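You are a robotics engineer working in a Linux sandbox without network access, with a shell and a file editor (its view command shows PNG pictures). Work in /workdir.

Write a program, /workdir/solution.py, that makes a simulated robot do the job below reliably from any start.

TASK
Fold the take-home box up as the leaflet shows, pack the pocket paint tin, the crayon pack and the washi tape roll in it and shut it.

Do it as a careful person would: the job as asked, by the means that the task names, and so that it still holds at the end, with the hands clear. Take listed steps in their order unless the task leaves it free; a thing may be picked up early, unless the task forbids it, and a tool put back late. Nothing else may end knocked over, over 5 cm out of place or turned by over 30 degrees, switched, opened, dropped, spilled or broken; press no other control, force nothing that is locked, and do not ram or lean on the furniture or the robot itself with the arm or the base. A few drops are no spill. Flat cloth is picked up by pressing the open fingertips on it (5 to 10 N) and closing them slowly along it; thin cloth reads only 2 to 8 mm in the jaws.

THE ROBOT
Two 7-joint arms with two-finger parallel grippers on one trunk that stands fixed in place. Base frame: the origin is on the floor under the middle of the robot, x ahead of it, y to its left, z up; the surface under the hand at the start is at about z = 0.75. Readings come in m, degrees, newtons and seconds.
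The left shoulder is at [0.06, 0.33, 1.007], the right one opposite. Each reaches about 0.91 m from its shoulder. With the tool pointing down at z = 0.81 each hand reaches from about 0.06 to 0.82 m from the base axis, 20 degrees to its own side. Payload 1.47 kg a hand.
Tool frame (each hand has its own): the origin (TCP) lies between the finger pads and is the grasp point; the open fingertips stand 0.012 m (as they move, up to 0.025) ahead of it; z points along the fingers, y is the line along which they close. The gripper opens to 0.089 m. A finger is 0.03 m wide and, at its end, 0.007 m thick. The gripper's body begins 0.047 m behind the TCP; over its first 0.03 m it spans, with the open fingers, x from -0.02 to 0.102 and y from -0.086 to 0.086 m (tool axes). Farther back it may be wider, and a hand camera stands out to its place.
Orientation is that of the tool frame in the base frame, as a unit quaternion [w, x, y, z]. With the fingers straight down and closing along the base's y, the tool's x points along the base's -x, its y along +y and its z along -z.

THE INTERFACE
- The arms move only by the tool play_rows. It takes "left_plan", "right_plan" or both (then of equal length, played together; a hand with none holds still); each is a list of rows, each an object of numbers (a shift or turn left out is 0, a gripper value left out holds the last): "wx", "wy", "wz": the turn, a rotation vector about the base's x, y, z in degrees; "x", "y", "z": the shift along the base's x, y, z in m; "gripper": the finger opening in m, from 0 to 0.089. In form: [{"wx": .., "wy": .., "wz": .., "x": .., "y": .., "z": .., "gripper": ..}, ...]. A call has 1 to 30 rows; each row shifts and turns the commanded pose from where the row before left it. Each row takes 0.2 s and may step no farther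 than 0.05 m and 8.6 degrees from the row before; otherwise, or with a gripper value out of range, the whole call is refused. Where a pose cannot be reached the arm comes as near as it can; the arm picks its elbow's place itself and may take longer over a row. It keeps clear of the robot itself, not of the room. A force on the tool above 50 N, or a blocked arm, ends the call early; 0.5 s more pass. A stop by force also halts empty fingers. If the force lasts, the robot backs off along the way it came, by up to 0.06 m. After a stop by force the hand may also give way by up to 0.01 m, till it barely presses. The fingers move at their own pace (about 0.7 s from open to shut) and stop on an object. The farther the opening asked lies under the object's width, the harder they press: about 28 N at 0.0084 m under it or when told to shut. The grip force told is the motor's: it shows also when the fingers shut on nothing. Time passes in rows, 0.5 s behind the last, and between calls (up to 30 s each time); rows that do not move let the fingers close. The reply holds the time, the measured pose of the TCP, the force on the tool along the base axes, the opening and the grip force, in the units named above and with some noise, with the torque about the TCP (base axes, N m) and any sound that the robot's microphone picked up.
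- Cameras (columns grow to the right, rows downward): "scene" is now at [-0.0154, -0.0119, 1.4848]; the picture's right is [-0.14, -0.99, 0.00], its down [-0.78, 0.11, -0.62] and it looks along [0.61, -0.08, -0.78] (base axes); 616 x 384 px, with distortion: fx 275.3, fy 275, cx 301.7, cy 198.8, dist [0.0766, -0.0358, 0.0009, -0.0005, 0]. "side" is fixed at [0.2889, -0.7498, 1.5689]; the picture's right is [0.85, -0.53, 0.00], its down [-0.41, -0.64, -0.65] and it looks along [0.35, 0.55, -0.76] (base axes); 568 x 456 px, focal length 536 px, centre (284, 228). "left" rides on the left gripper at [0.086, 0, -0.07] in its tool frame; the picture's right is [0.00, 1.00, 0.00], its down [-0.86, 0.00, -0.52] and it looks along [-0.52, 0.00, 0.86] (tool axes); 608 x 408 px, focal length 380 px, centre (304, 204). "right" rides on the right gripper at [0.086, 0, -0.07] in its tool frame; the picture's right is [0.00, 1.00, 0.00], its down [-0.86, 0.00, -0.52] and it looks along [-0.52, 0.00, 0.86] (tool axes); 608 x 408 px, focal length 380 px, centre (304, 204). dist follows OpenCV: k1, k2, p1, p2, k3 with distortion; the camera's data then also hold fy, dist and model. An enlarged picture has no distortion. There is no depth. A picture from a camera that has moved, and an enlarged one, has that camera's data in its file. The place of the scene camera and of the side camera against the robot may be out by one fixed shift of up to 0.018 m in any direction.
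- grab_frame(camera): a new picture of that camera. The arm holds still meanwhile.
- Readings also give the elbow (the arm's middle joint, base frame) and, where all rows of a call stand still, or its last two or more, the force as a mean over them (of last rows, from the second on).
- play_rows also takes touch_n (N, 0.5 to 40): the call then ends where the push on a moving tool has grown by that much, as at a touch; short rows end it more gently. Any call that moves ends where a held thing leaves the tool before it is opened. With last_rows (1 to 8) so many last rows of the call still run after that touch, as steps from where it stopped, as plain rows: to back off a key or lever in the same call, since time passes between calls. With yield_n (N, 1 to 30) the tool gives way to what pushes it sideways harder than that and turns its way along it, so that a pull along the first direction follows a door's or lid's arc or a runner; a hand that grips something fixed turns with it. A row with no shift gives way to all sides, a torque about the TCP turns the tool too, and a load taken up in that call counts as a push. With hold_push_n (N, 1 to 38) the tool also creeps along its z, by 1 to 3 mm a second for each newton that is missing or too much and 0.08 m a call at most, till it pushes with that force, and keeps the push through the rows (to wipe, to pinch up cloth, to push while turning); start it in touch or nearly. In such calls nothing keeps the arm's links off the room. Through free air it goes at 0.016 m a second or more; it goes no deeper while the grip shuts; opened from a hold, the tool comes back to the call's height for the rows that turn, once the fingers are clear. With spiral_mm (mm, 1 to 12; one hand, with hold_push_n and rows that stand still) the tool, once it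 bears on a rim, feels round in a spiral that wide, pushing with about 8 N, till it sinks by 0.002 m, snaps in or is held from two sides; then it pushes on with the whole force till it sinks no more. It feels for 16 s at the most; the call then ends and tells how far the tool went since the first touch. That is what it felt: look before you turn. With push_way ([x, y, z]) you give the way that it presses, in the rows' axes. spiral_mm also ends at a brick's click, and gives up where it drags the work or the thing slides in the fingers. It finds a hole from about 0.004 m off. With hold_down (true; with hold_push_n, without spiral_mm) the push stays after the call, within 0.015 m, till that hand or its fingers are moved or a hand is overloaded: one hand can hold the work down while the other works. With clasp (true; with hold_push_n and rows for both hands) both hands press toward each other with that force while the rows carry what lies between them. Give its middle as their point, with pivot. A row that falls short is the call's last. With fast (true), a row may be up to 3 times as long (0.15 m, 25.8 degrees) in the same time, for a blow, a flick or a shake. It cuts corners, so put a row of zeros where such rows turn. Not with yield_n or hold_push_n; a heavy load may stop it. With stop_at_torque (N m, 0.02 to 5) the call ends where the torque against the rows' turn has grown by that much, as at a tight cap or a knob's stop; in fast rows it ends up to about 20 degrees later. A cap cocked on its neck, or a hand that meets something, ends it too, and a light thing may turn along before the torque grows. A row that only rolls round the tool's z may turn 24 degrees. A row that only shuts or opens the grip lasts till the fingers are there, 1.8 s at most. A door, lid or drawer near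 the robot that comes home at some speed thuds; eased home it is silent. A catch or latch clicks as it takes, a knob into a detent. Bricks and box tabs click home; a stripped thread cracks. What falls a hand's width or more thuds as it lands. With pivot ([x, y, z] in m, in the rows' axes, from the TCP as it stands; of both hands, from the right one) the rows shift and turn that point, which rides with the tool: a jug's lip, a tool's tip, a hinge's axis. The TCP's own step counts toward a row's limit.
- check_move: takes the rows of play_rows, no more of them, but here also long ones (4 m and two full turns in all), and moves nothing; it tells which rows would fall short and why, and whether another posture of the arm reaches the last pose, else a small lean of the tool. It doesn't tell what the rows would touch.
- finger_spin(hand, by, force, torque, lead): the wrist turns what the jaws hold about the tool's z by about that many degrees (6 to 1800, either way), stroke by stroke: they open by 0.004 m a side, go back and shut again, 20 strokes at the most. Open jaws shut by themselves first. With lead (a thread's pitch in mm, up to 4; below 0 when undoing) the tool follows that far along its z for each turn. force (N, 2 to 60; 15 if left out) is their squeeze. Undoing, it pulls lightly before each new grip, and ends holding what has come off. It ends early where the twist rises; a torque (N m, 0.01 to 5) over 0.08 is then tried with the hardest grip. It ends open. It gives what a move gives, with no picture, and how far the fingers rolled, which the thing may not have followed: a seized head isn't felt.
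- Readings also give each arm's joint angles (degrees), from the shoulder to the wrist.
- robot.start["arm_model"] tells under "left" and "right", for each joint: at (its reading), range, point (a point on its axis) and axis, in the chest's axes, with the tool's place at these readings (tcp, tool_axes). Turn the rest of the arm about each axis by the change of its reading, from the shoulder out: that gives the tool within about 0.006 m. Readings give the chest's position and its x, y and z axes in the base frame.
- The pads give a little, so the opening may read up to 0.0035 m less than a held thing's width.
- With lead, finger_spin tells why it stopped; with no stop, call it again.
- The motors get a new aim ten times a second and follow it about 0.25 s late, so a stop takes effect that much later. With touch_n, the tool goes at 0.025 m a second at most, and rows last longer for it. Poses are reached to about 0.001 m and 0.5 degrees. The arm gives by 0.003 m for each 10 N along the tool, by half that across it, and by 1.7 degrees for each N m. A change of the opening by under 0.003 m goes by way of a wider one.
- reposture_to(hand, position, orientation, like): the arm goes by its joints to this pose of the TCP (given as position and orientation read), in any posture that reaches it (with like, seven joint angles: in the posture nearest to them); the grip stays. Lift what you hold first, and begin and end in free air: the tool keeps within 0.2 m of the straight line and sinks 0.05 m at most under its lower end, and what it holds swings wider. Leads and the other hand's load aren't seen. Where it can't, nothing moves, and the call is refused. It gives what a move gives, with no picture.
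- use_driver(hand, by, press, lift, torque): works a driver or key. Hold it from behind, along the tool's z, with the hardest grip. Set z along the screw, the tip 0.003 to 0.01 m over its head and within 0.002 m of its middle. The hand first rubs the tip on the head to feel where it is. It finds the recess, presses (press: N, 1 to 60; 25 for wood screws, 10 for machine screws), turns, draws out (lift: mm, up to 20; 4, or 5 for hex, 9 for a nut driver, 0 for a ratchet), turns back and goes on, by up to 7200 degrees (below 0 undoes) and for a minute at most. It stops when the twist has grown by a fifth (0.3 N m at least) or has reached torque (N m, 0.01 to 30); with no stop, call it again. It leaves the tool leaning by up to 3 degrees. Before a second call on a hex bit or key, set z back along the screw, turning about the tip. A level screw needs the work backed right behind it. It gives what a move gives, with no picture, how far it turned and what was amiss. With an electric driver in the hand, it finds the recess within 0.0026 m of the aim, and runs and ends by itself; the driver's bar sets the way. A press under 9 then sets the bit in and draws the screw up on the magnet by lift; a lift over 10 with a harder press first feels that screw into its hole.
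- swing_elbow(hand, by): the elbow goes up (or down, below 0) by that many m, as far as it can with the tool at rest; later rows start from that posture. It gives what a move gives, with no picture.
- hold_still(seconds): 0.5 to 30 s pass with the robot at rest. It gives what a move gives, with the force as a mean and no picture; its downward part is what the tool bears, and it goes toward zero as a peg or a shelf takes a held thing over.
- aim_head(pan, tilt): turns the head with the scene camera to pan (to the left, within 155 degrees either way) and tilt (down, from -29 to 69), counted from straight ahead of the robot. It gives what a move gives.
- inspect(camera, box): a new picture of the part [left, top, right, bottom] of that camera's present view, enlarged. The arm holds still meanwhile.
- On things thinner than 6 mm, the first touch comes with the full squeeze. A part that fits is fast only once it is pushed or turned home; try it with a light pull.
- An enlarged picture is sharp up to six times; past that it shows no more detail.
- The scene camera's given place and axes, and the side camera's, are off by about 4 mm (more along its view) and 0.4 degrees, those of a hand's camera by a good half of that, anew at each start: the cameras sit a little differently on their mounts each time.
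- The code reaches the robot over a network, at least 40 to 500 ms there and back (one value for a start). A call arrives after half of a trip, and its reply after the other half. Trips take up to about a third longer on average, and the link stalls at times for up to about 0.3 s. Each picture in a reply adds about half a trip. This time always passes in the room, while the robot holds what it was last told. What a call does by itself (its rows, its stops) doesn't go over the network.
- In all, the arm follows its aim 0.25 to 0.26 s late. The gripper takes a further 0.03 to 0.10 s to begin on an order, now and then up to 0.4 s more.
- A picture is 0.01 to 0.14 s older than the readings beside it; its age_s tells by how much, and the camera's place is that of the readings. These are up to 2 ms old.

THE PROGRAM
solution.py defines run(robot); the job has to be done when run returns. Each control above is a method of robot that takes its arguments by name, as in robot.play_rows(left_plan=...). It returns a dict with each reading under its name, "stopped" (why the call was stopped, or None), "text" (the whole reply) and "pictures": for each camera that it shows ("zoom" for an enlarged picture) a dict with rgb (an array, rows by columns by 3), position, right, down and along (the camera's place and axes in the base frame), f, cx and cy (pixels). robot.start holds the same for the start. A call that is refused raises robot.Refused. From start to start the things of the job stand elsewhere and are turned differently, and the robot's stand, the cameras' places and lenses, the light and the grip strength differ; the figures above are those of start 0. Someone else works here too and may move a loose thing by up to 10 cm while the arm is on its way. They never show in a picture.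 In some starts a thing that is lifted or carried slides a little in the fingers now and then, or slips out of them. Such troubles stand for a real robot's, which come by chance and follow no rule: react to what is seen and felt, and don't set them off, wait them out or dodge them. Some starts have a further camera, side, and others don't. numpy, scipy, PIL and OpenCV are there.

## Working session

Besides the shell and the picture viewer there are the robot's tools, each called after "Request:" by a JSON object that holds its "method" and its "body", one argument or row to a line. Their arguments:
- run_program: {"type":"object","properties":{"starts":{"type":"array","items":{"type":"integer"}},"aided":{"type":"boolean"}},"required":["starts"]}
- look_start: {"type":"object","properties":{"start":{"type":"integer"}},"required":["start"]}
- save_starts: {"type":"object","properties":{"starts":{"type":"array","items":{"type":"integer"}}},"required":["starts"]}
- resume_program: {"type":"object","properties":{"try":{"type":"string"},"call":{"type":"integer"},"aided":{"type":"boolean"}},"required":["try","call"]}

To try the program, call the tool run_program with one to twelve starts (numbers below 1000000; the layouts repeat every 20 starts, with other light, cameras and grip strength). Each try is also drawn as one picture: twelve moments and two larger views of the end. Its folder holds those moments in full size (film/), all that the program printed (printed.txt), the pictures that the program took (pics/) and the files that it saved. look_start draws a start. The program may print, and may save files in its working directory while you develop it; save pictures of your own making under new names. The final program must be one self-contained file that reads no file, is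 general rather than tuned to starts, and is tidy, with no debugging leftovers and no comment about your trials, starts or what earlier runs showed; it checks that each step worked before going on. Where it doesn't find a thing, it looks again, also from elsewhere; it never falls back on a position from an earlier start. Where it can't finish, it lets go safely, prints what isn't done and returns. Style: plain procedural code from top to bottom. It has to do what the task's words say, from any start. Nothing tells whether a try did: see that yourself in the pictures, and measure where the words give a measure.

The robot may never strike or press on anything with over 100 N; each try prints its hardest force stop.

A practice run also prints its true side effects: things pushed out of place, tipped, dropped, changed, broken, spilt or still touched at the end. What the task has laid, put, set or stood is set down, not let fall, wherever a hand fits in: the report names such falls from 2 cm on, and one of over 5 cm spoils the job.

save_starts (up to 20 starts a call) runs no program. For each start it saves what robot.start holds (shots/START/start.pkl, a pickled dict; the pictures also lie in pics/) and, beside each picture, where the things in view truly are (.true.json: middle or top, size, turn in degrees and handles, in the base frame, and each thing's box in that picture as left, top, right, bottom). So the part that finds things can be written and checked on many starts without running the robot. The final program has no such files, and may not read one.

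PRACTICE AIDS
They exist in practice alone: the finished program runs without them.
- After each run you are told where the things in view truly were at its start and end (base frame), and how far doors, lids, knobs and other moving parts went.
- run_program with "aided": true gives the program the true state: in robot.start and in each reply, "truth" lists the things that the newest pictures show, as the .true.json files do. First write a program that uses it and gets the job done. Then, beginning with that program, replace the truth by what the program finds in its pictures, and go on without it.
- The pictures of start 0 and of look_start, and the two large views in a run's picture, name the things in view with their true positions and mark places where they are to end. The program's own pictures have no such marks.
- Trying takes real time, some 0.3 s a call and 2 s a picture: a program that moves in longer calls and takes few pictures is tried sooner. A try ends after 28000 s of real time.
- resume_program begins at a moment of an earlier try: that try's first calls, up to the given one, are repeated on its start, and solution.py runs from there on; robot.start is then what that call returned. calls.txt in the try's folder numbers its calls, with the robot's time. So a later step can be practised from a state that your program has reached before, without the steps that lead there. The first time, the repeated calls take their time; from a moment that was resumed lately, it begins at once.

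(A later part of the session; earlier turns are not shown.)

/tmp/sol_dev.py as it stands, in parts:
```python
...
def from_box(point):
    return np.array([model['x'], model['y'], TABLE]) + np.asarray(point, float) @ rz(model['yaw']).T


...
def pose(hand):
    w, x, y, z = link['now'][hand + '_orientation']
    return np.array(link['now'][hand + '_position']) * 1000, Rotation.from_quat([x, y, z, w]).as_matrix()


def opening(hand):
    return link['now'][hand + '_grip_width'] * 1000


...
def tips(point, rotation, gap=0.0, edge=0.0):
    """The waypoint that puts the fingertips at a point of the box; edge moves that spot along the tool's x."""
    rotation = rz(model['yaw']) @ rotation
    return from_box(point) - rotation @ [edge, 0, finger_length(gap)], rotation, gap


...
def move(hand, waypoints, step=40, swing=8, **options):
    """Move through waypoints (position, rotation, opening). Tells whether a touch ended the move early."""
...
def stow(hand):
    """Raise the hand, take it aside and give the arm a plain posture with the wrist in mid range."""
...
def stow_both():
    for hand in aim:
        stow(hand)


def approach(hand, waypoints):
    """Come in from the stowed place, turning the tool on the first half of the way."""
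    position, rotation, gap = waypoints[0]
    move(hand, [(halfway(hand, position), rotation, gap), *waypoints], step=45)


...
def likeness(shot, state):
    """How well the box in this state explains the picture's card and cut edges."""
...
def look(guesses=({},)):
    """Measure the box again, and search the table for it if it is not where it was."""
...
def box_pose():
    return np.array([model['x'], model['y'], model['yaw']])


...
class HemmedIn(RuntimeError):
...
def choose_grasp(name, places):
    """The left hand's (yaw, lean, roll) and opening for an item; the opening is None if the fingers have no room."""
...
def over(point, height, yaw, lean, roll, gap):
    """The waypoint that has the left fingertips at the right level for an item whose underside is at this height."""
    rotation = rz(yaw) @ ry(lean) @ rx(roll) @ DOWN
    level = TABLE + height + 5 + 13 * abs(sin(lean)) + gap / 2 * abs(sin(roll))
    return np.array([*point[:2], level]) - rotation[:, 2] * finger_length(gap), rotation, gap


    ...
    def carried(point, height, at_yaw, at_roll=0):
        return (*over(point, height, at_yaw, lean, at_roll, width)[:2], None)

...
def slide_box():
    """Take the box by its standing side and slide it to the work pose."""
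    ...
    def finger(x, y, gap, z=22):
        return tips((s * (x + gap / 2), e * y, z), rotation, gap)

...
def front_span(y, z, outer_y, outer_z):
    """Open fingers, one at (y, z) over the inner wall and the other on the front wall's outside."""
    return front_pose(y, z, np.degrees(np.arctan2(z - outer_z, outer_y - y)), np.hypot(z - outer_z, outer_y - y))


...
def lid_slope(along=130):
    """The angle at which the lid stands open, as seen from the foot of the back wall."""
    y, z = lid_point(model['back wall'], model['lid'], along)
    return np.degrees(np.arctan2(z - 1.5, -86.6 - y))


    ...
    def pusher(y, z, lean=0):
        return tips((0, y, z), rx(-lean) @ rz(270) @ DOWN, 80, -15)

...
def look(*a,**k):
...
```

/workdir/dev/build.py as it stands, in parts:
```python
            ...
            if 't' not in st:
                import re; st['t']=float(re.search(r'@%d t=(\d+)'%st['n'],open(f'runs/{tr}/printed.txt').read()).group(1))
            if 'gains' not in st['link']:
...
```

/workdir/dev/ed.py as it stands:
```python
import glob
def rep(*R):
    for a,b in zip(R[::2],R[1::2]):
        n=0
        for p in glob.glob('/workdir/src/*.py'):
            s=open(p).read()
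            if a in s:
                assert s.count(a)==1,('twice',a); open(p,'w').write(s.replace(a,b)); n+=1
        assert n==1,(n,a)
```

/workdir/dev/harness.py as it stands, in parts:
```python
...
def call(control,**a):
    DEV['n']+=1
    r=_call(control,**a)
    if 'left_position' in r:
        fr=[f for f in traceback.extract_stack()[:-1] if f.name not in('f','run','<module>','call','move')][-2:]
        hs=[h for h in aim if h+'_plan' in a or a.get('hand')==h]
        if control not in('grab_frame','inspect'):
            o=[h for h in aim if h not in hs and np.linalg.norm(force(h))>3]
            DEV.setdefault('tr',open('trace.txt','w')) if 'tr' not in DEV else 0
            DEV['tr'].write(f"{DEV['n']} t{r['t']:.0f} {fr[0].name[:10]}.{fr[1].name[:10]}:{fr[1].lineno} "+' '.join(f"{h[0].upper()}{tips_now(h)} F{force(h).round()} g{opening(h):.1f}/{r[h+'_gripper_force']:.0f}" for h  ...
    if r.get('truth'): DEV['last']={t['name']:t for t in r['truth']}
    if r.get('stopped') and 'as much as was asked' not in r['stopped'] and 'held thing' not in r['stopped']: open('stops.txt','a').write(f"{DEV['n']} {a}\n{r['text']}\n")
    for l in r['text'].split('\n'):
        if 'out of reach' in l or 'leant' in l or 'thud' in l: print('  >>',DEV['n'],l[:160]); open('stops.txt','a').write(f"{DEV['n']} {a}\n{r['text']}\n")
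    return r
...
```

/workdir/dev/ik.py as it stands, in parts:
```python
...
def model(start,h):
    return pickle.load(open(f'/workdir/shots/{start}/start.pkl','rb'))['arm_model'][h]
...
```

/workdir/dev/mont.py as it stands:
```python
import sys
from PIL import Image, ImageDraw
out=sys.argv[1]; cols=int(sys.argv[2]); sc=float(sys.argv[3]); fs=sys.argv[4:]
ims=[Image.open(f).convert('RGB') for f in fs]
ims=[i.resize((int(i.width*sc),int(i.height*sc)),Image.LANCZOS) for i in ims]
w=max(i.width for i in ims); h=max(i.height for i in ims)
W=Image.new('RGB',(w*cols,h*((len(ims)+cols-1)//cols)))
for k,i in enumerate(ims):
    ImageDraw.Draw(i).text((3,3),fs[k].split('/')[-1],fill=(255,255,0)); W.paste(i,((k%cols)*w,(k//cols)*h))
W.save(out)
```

View /workdir/pics/m.png

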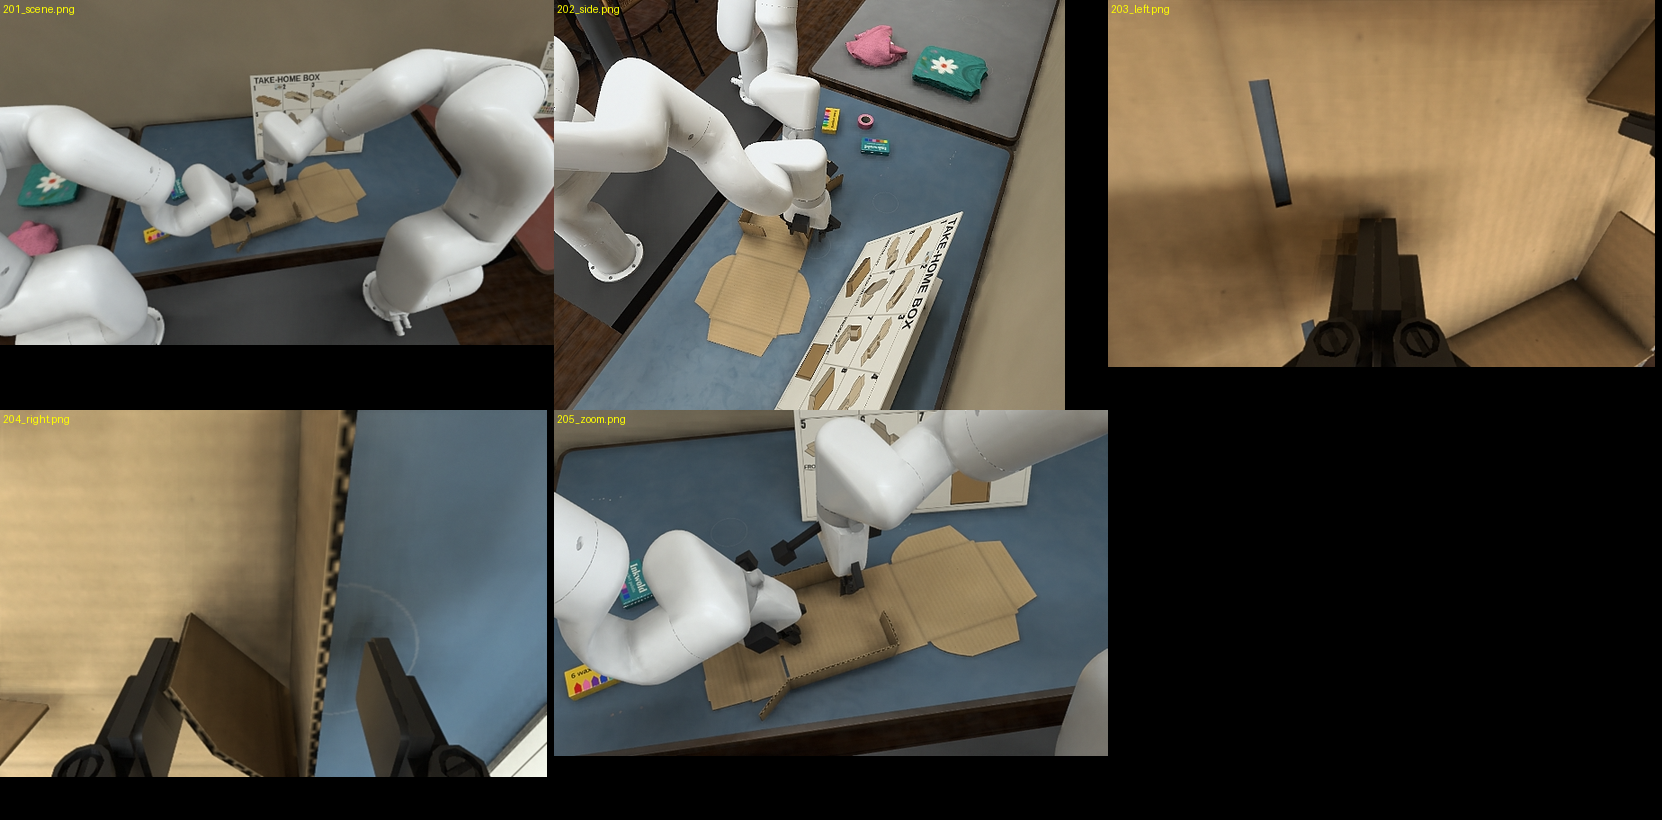

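```bash
cd /workdir; grep "passed its limit" runs/0[6-9]*/printed.txt | sed -E 's/runs\///; s/\/printed.txt//; s/the force on the tool passed its limit at//; s/\(the readings.*//' | cut -c1-170; for r in 073 078; do for f in runs/${r}*/trace.txt; do grep -H "passed" $f | cut -c1-230 | sed 's/runs\///; s/trace.txt//'; done; done | head -30
```

```text
060_start7:  STOP 200 stopped in row 3 (right hand):  50 N 
060_start7:Could not fold and lock the front wall: the left hand could not go on: stopped in row 3 (right hand):  50 N 
062_start11:  STOP 67 stopped in row 5 (right hand):  50 N 
062_start11:Could not fold the near side: the right hand could not go on: stopped in row 5 (right hand):  50 N 
062_start11:  STOP 88 stopped in row 5 (right hand):  50 N 
062_start11:Could not fold the near side: the right hand could not go on: stopped in row 5 (right hand):  50 N 
062_start11:  STOP 109 stopped in row 6 (right hand):  50 N 
062_start11:Could not fold the near side: the right hand could not go on: stopped in row 6 (right hand):  50 N 
062_start16:  STOP 117 stopped in row 4 (left hand):  50 N 
062_start16:Could not fold the back ears: the right hand could not go on: stopped in row 4 (left hand):  50 N 
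062_start2:  STOP 147 stopped in row 2 (left hand):  50 N 
062_start2:Could not fold the back ears: the right hand could not go on: stopped in row 2 (left hand):  50 N 
068_start11:  STOP 253 stopped in row 3 (left hand):  50 N 
068_start11:Could not fold and lock the front wall: the left hand could not go on: stopped in row 3 (left hand):  50 N 
073_start41:Could not fold the first side: the right hand was stopped in row 24 (left hand):  50 N 
073_start44:Could not fold the first side: the right hand was stopped in row 6 (right hand):  50 N 
073_start44:Could not fold the first side: the right hand was stopped in row 5 (right hand):  50 N 
073_start46:Could not fold and lock the front wall: the left hand was stopped in row 6 (left hand):  50 N 
073_start54:Could not fold the first side: the right hand was stopped in row 24 (left hand):  50 N 
073_start58:Could not fold and lock the front wall: the left hand was stopped in row 3 (left hand):  50 N 
078_start22:Could not fold the first side: the right hand was stopped in row 23 (left hand):  50 N 
078_start22:Could not fold the first side: the right hand was stopped in row 23 (left hand):  50 N 
078_start22:Could not fold the first side: the right hand was stopped in row 22 (left hand):  50 N 
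078_start25:Could not fold the first side: the right hand was stopped in row 24 (left hand):  50 N 
078_start27:Could not fold the first side: the right hand was stopped in row 24 (left hand):  50 N 
078_start29:Could not fold the first side: the right hand was stopped in row 24 (left hand):  50 N 
092_start307:Could not fold the back ears: the right hand was stopped in row 13 (left hand):  50 N 
092_start318:Could not fold the back ears: the right hand was stopped in row 3 (left hand):  50 N 
093_start307:Clearing the left hand: the left hand was stopped in row 3 (right hand):  53 N 
093_start318:Could not fold the back ears: the right hand was stopped in row 3 (left hand):  50 N 
073_start41/:83 t134 _run_code.fold_side:881 R[-48.  -38.7  38.2] F[ 3. -0.  8.] g0.0/14 L[-2.2 51.5  4.9] F[-1. -0.  3.] g0.0/0 STOP stopped in row 24 (left hand): the force on the tool passed  sN=138 efN=-8 ebN=-8
073_start44/:80 t149 fold_side.prise:846 R[-149.7   34.4    0.6] F[-0. -0. -0.] g0.4/19 L[ 1.2 52.1  4.8] F[-0.  0.  3.] g0.0/22 STOP stopped in row 6 (right hand): the force on the tool passed 
073_start44/:102 t190 fold_side.prise:846 R[-153.7   34.6    0.5] F[ 0. -0. -0.] g0.4/20 L[-1.4 50.9  4.9] F[-0.  2.  3.] g0.0/22 STOP stopped in row 5 (right hand): the force on the tool passed 
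073_start46/:178 t316 fold_front.bend_front:995 L[  0.5 117.2  45.6] F[ 1.  2. -1.] g0.0/22 R[  0.4 -44.5   4.6] F[-2. -1.  8.] g0.1/22 STOP stopped in row 6 (left hand): the force on the tool passed i A=62 B=60 sF=8
073_start54/:106 t176 _run_code.fold_side:881 R[-46.8 -38.7  38.4] F[ 3. -1.  9.] g0.0/22 L[ 1.5 51.8  4.5] F[ 1. -2.  3.] g1.3/1 STOP stopped in row 24 (left hand): the force on the tool passed  sN=138 efN=-6 ebN=-6
073_start58/:207 t358 bend_front.prise:846 L[  0.1 166.5   1. ] F[1. 1. 0.] g0.0/22 R[ -0.4 -40.6   4.7] F[-1. -1.  3.] g0.1/20 STOP stopped in row 3 (left hand): the force on the tool passed i
078_start22/:109 t200 _run_code.fold_side:890 R[-50.6 -41.2  38.7] F[-2.  0.  4.] g0.0/18 L[ 2.  51.1  5.3] F[-2.  2.  2.] g0.2/0 STOP stopped in row 23 (left hand): the force on the tool passed  sN=136 efN=-4 ebN=-4
078_start22/:134 t249 _run_code.fold_side:890 R[-51.9 -40.   42.7] F[ 2. -0.  5.] g0.0/18 L[-0.6 54.8  4.8] F[-0. -1.  3.] g0.1/0 STOP stopped in row 23 (left hand): the force on the tool passed  sN=130
078_start22/:159 t299 _run_code.fold_side:890 R[-51.8 -40.7  43.2] F[ 3. -1.  6.] g0.0/18 STOP stopped in row 22 (left hand): the force on the tool passed  sN=130
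078_start22/:212 t400 hold.press:253 L[ 4.5 50.8  4.2] F[-1.  1.  3.] g0.0/0 STOP stopped in row 5 (left hand): the force on the tool passed i
078_start25/:95 t154 _run_code.fold_side:890 R[-51.9 -37.9  38.8] F[-1. -0.  3.] g0.0/22 STOP stopped in row 24 (left hand): the force on the tool passed  sN=135 efN=-2 ebN=-2
078_start27/:72 t128 _run_code.fold_side:890 R[-50.8 -38.6  35.6] F[-2.  1.  4.] g0.1/22 STOP stopped in row 24 (left hand): the force on the tool passed  sN=138 efN=-8 ebN=-8
078_start29/:84 t135 _run_code.fold_side:890 R[-47.8 -38.7  41.1] F[2. 0. 5.] g0.2/16 STOP stopped in row 24 (left hand): the force on the tool passed  sN=133
```

```bash
cd /workdir; head -1 runs/093_start318/stops.txt | cut -c1-900; cat > solution.py <<'EOF'
import numpy as np
def run(robot):
    def show(r):
        T={t['name']:t for t in r.get('truth') or []}
        print(round(r['t'],1), r['stopped'], np.round(r['left_position'],4), r['left_contact_force'], r['right_contact_force'], r['right_grip_width'], r['right_gripper_force'], [(k[14:],t['now']) for k,t in T.items() if 'left side' in k or 'left back' in k])
    show(robot.start)
    show(robot.play_rows(right_plan=[{'z':z,'gripper':g} for g,z in ((0.048,0.00273),(0.036,0.00135),(0.026,0.0007),(0.017,0.0003),(0.017,0))]))
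EOF
```

```text
163 {'right_plan': [{'x': 0.0, 'y': 0.0, 'z': 0.00273034959569668, 'wx': 0.0, 'wy': 0.0, 'wz': 0.0, 'gripper': 0.048}, {'x': 0.0, 'y': 0.0, 'z': 0.0013453778275526248, 'wx': 0.0, 'wy': 0.0, 'wz': 0.0, 'gripper': 0.036}, {'x': 0.0, 'y': 0.0, 'z': 0.0005971070886976122, 'wx': 0.0, 'wy': 0.0, 'wz': 0.0, 'gripper': 0.026}, {'x': 0.0, 'y': 0.0, 'z': 0.00014460480919399287, 'wx': 0.0, 'wy': 0.0, 'wz': 0.0, 'gripper': 0.017}, {'x': 0.0, 'y': 0.0, 'z': 0.0, 'wx': 0.0, 'wy': 0.0, 'wz': 0.0}]}
```

Request:
{"method": "resume_program", "body": {
  "try": "093_start318",
  "call": 162,
  "aided": true
}}

```text
start 318: the program ran to its end; ended at 351 s after 1 calls; force stops 1, the hardest at 50 N; side effects: kit box is still touched; kit box left side is still touched; kit box left back ear is still touched; picture: runs/095_start318/film.png
truly, at the start (base frame, m): take-home box middle [0.437, -0.002, 0.751], turned -179.0 degrees; pocket paint tin middle [0.483, 0.27, 0.759], turned -160.0 degrees; take-home box inside top [0.437, -0.004, 0.753], turned -179.0 degrees; crayon pack middle [0.258, 0.113, 0.759], turned -72.0 degrees; washi tape roll middle [0.317, 0.206, 0.759], turned -91.0 degrees; take-home box inner wall middle [0.435, 0.17, 0.751], turned to -0.0 degrees (shut 90.0, open 0.0); take-home box right back ear middle [0.33, -0.116, 0.751], turned to 0.0 degrees (shut 90.0, open 0.0); take-home box back wall middle [0.438, -0.115, 0.751], turned to -0.0 degrees (shut 90.0, open 0.0); take-home box wall top middle [0.435, 0.141, 0.751], turned to -0.0 degrees (shut 90.0, open 0.0); take-home box right side middle [0.329, -0.003, 0.751], turned to -0.0 degrees (shut 90.0, open 0.0); take-home box right lid wing middle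 [0.342, -0.228, 0.751], turned to 0.0 degrees (shut 90.0, open 0.0); take-home box lid middle [0.439, -0.223, 0.751], turned to 0.0 degrees (shut 90.0, open 0.0); take-home box front wall middle [0.436, 0.111, 0.751], turned to -0.0 degrees (shut 90.0, open 0.0); take-home box left back ear middle [0.546, -0.113, 0.751], turned to 0.0 degrees (shut 90.0, open 0.0); take-home box left front ear middle [0.544, 0.112, 0.751], turned to -0.0 degrees (shut 90.0, open 0.0); take-home box right front ear middle [0.328, 0.109, 0.751], turned to -0.0 degrees (shut 90.0, open 0.0)
truly, at the end (base frame, m): take-home box middle [0.363, -0.038, 0.751], turned -169.0 degrees; pocket paint tin middle [0.483, 0.27, 0.759], turned -160.0 degrees; take-home box inside top [0.364, -0.04, 0.753], turned -169.0 degrees; crayon pack middle [0.327, 0.305, 0.759], turned -72.0 degrees; washi tape roll middle [0.421, 0.347, 0.759], turned -91.0 degrees; take-home box left back ear middle [0.442, -0.081, 0.778], turned to 154.4 degrees (shut 90.0, open 0.0); take-home box left side middle [0.444, -0.023, 0.778], turned to 88.4 degrees (shut 90.0, open 0.0); take-home box front wall middle [0.342, 0.073, 0.752], turned to 0.1 degrees (shut 90.0, open 0.0); take-home box wall top middle [0.336, 0.102, 0.752], turned to -0.0 degrees (shut 90.0, open 0.0); take-home box right side middle [0.28, -0.055, 0.778], turned to 82.7 degrees (shut 90.0, open 0.0); take-home box back wall middle [0.385, -0.15, 0.751], turned to 0.0 degrees (shut 90.0, open 0.0); take-home box right front ear middle [0.244, 0.049, 0.776], turned to -31.7 degrees (shut 90.0, open 0.0); take-home box inner wall middle [0.33, 0.131, 0.752], turned to -0.0 degrees (shut 90.0, open 0.0); take-home box right back ear middle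 [0.324, -0.131, 0.782], turned to 90.2 degrees (shut 90.0, open 0.0); take-home box left lid wing middle [0.502, -0.24, 0.752], turned to 0.0 degrees (shut 90.0, open 0.0); take-home box lid middle [0.405, -0.256, 0.751], turned to -0.0 degrees (shut 90.0, open 0.0)
truly, parts that move: take-home box inner wall turns from 90 (shut) to 0 (open) degrees: -0 at the start, -0 to -0 on the way, -0 at the end; take-home box right back ear turns from 90 (shut) to 0 (open) degrees: 0 at the start, 0 to 90.2 on the way, 90.2 at the end; take-home box back wall turns from 90 (shut) to 0 (open) degrees: -0 at the start, -0 to -0 on the way, 0 at the end; take-home box wall top turns from 90 (shut) to 0 (open) degrees: -0 at the start, -0 to -0 on the way, -0 at the end; take-home box right side turns from 90 (shut) to 0 (open) degrees: -0 at the start, -0 to 82.7 on the way, 82.7 at the end; take-home box right lid wing turns from 90 (shut) to 0 (open) degrees: 0 at the start, 0 to 0 on the way, 0 at the end; take-home box lid turns from 90 (shut) to 0 (open) degrees: 0 at the start, 0 to 0 on the way, -0 at the end; take-home box front wall turns from 90 (shut) to 0 (open) degrees: -0 at the start, -0 to 0.1 on the way, 0.1 at the end
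349.0 None [0.35   0.0206 0.7756] [1.5, 0.0, 13.7] [-1.2, -0.1, 0.6] 0.0629 1.0 [('left back ear', 137.6), ('left side', 87.4)]
350.6 stopped in row 3 (left hand): the force on the tool passed its limit at 50 N (the readings are from after the stop); the commanded pose is now the measured one [0.3497 0.0219 0.7765] [-3.0, 3.1, 8.2] [0.3, 0.1, -0.2] 0.0263 0.4 [('left back ear', 154.6), ('left side', 88.3)]
```

```bash
cd /workdir; cat > solution.py <<'EOF'
import numpy as np
def run(robot):
    r=robot.start
    for c in ('side','left','right'):
        try: robot.grab_frame(camera=c)
        except robot.Refused as e: print(e)
    r=robot.inspect(camera='scene', box=[225,185,345,265])
    print([(t['name'][14:],t.get('now')) for t in r['truth']])
EOF
```

```text
(no output)
```

Request:
{"method": "resume_program", "body": {
  "try": "093_start307",
  "call": 219,
  "aided": true
}}

```text
start 307: the program ran to its end; ended at 422 s after 4 calls; force stops 0; side effects: kit box is still touched; kit box front is still touched; kit box inner is still touched; picture: runs/096_start307/film.png
truly, at the start (base frame, m): take-home box middle [0.469, -0.135, 0.751], turned 164.0 degrees; pocket paint tin middle [0.474, 0.206, 0.759], turned 72.0 degrees; take-home box inside top [0.469, -0.136, 0.753], turned 164.0 degrees; crayon pack middle [0.673, 0.221, 0.759], turned 165.0 degrees; washi tape roll middle [0.373, 0.113, 0.759], turned 45.0 degrees; take-home box right side middle [0.365, -0.104, 0.751], turned to -0.0 degrees (shut 90.0, open 0.0); take-home box back wall middle [0.438, -0.243, 0.751], turned to -0.0 degrees (shut 90.0, open 0.0); take-home box front wall middle [0.501, -0.026, 0.751], turned to -0.0 degrees (shut 90.0,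 open 0.0); take-home box right back ear middle [0.334, -0.213, 0.751], turned to 0.0 degrees (shut 90.0, open 0.0); take-home box left side middle [0.573, -0.165, 0.751], turned to -0.0 degrees (shut 90.0, open 0.0); take-home box right front ear middle [0.397, 0.004, 0.751], turned to -0.0 degrees (shut 90.0, open 0.0); take-home box wall top middle [0.509, 0.003, 0.751], turned to -0.0 degrees (shut 90.0, open 0.0); take-home box left back ear middle [0.542, -0.273, 0.751], turned to 0.0 degrees (shut 90.0, open 0.0); take-home box inner wall middle [0.517, 0.031, 0.751], turned to -0.0 degrees (shut 90.0, open 0.0); take-home box left front ear middle [0.604, -0.057, 0.751], turned to -0.0 degrees (shut 90.0, open 0.0); take-home box lid middle [0.408, -0.347, 0.751], turned to 0.0 degrees (shut 90.0, open 0.0)
truly, at the end (base frame, m): take-home box middle [0.453, -0.113, 0.751], turned 179.0 degrees; pocket paint tin middle [0.474, 0.206, 0.759], turned 72.0 degrees; take-home box inside top [0.453, -0.115, 0.753], turned 179.0 degrees; crayon pack middle [0.673, 0.221, 0.759], turned 165.0 degrees; washi tape roll middle [0.342, 0.153, 0.759], turned 45.0 degrees; take-home box inner wall middle [0.454, -0.035, 0.819], turned to 2.7 degrees (shut 90.0, open 0.0); take-home box wall top middle [0.454, -0.01, 0.803], turned to 75.0 degrees (shut 90.0, open 0.0); take-home box front wall middle [0.454, -0.017, 0.776], turned to 69.2 degrees (shut 90.0, open 0.0); take-home box right back ear middle [0.397, -0.197, 0.781], turned to 87.8 degrees (shut 90.0, open 0.0); take-home box right front ear middle [0.399, -0.028, 0.781], turned to 87.7 degrees (shut 90.0, open 0.0); take-home box left front ear middle [0.508, -0.029, 0.78], turned to 86.8 degrees (shut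 90.0, open 0.0); take-home box left back ear middle [0.506, -0.198, 0.78], turned to 86.9 degrees (shut 90.0, open 0.0); take-home box back wall middle [0.452, -0.226, 0.751], turned to 0.2 degrees (shut 90.0, open 0.0); take-home box right side middle [0.369, -0.112, 0.778], turned to 84.4 degrees (shut 90.0, open 0.0); take-home box left side middle [0.537, -0.114, 0.778], turned to 85.6 degrees (shut 90.0, open 0.0); take-home box lid middle [0.45, -0.334, 0.752], turned to -0.2 degrees (shut 90.0, open 0.0)
truly, parts that move: take-home box right side turns from 90 (shut) to 0 (open) degrees: -0 at the start, -0 to 154.3 on the way, 84.4 at the end; take-home box back wall turns from 90 (shut) to 0 (open) degrees: -0 at the start, -0.1 to 0.2 on the way, 0.2 at the end; take-home box front wall turns from 90 (shut) to 0 (open) degrees: -0 at the start, -0.1 to 88.3 on the way, 69.2 at the end; take-home box right back ear turns from 90 (shut) to 0 (open) degrees: 0 at the start, -54.6 to 164.6 on the way, 87.8 at the end; take-home box left side turns from 90 (shut) to 0 (open) degrees: -0 at the start, -0 to 157.5 on the way, 85.6 at the end; take-home box right front ear turns from 90 (shut) to 0 (open) degrees: -0 at the start, -54.7 to 157.3 on the way, 87.7 at the end; take-home box wall top turns from 90 (shut) to 0 (open) degrees: -0 at the start, -0 to 122.6 on the way, 75 at the end; take-home box left back ear turns from 90 (shut) to 0 (open) degrees: 0 at the start, -63.9 to 164.4 on the way, 86.9 at the end
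[('', None), ('in', None), ('inside', None), ('', None), ('l', None), ('inner wall', 2.7), ('wall top', 75.0), ('front wall', 69.2), ('right back ear', 87.8), ('right front ear', 87.7), ('left front ear', 86.8), ('left back ear', 86.9), ('back wall', 0.2), ('right side', 84.4), ('left side', 85.6), ('lid', -0.2)]
```

```bash
cd /workdir/runs/096_start307/pics; python ../../../dev/mont.py ../../../pics/m.png 2 1.0 $(ls | grep png | tail -4)
```

```text
(no output)
```

View /workdir/pics/m.png

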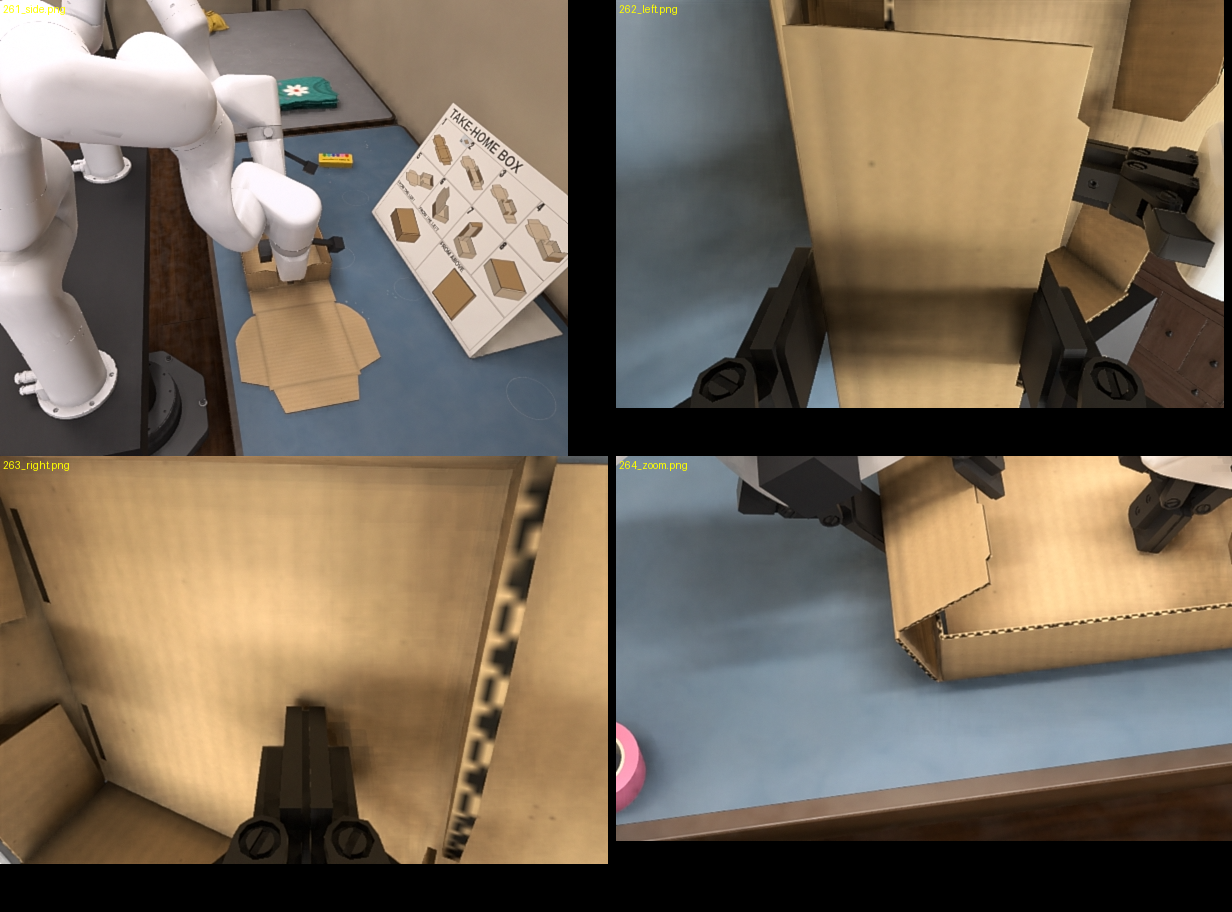

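```bash
cd /workdir; cp -r src dev/src_bak2; PYTHONPATH=dev python - <<'EOF'
from ed import rep
rep(
'''            if gap is not None and gap != link.get(hand + ' gap'):
''',
'''            # The gripper makes a change of under 3 mm by way of a wider opening, so such changes are left out.
            if gap is not None and abs(gap - link.get(hand + ' gap', np.inf)) >= 3:
''',
'''        link[hand + ' gap'] = None
''','''        link[hand + ' gap'] = np.inf
''',
# fit: keep the fitted state as a candidate
'''    for _ in range(2):
        model.update(max(guesses, key=lambda guess: likeness(shot, {**model, **guess})))
''','''    for candidates in (guesses, [*guesses, {}]):
        model.update(max(candidates, key=lambda guess: likeness(shot, {**model, **guess})))
''',
'''link['shapes'] = [{name: angle} for angle in (92, 67, *range(0, 85, 10))]''',
'''link['shapes'] = [{name: angle} for angle in (*range(0, 60, 10), *range(59, 96, 4))]''',
'''    look([{name: angle} for angle in (92, *range(50, 85, 5))])''',
'''    look(link['shapes'])''',
# ears
'''    move(hand, [finger(112, 115, 20), finger(90, 122, 35), finger(60, 122, 50), finger(36, 110, 62), finger(34, 75, 64),
                finger(43, 53, 80 - squeeze)], step=12)
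    move(hand, [finger(83 - squeeze / 2 - gap / 2, 53, gap) for gap in (48, 36, 26, squeeze, squeeze)])
''','''    move(hand, [finger(112, 115, 20), finger(90, 122, 35), finger(60, 122, 50), finger(36, 110, 63), finger(34, 75, 63),
                finger(43, 53, 80 - squeeze)], step=12)
    move(hand, [finger(83 - squeeze / 2 - gap / 2, 53, gap)
                for gap in (*np.linspace(80 - squeeze, squeeze, 10), squeeze)])
''',
# front
'''    for y, z, outer_z in ((48, 79, 40), (44, 66, 36), (43, 55, 32), (45, 44, 28), (49, 35, 24), (54, 27, 21),
                          (55, 21, 18)):''',
'''    for y, z, outer_z in ((48, 79, 40), (45, 66, 36), (44.5, 54, 32), (46, 44, 28), (49, 35, 24), (54, 27, 21),
                          (54, 21, 18)):''',
'''[front_span(55, 12, 88, 12), front_span(54, 6, 88, 6)]''','''[front_span(53, 12, 88, 12), front_span(53, 6, 88, 6)]''',
'''raise RuntimeError('the inner wall is caught on an ear')''','''raise RuntimeError('the inner wall does not go down')''',
'''    if not 7 < opening('left') < 12:''','''    if not 7 < opening('left') < 16:''',
# slide back
'''    """Take the box by its standing side and slide it to the work pose."""
    stow_both()
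    look()
    if (np.abs(link['work'] - box_pose()) < (12, 15, 3)).all():
        return
    s, rotation = link['sides'][0], rz(-90) @ DOWN
''','''    """Look at the box with both hands clear. If it lies off the work pose, take a standing side and slide it there."""
    stow_both()
    look()
    standing = [s for s in SIDE if model[f'{SIDE[s]} side'] > 74]
    if not standing or lid_slope() > 60 or (np.abs(link['work'] - box_pose()) < (8, 8, 2.5)).all():
        return
    s = min(standing, key=lambda s: abs(np.linalg.norm((from_box((s * 85, -30, 0)) - SHOULDER['right'])[:2]) - 380))
    rotation = rz(-90) @ DOWN
''',
'''        stow(hand)
        look()
        approach(hand, [tips((0, y, 120)''','''        slide_box()
        approach(hand, [tips((0, y, 120)''',
'''    """Set the three items down side by side in the box."""
    stow_both()
    look()
''','''    """Set the three items down side by side in the box."""
    slide_box()
''',
'''    stow_both()
    look()
    approach('left', [pusher(125''','''    slide_box()
    approach('left', [pusher(125''',
# wrist turns
'''def draw_clear(name''','''def hover(point, height, yaw, lean, roll, gap):
    """Bring the left hand over a point, turning it the way round that keeps the wrist in its range."""
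    position, rotation = aim['left']
    mean_yaw = (yaw + np.degrees(np.arctan2(rotation[1, 0], rotation[0, 0])) + 180) / 2
    goal = over(point, height, yaw, lean, roll, gap)
    move('left', [((position + goal[0]) / 2, over(point, height, mean_yaw, lean, roll, gap)[1], gap), goal], step=45)


def draw_clear(name''',
'''    move('left', [over(places[name], height, *grasp, 24) for height in (100, 45)], step=30)
''','''    hover(places[name], 100, *grasp, 24)
    move('left', [over(places[name], 45, *grasp, 24)], step=30)
''',
'''        move('left', [over(expected, 100, *choose_grasp(name, places)[0], 80)], step=45)
''','''        hover(expected, 100, *choose_grasp(name, places)[0], 80)
''',
'''    move('left', [over(place, height, *grasp, gap) for height in (100, 60)], step=30)
''','''    hover(place, 100, *grasp, gap)
    move('left', [over(place, 60, *grasp, gap)], step=30)
''',
'''    path = [carried(place, 32, yaw, roll), carried(rim, top, yaw), carried(goal, top, end_yaw)]
''','''    path = [carried(place, 32, yaw, roll), carried(rim, top, yaw), carried((rim + goal[:2]) / 2, top, (yaw + end_yaw) / 2),
            carried(goal, top, end_yaw)]
''',
)
EOF
grep -n "' gap'" src/*.py; awk 'length>120' src/*.py
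```

```text
src/b_motion.py:68:            if gap is not None and abs(gap - link.get(hand + ' gap', np.inf)) >= 3:
src/b_motion.py:70:                link[hand + ' gap'] = gap
src/b_motion.py:77:        link[hand + ' gap'] = np.inf
src/b_motion.py:95:    link[hand + ' gap'] = gap
    path = [carried(place, 32, yaw, roll), carried(rim, top, yaw), carried((rim + goal[:2]) / 2, top, (yaw + end_yaw) / 2),
```

```bash
cd /workdir; PYTHONPATH=dev python - <<'EOF'
from ed import rep
rep('''    path = [carried(place, 32, yaw, roll), carried(rim, top, yaw), carried((rim + goal[:2]) / 2, top, (yaw + end_yaw) / 2),
            carried(goal, top, end_yaw)]
''','''    path = [carried(place, 32, yaw, roll), carried(rim, top, yaw),
            carried((rim + goal[:2]) / 2, top, (yaw + end_yaw) / 2), carried(goal, top, end_yaw)]
''')
EOF
python dev/build.py dev
```

```text
(no output)
```

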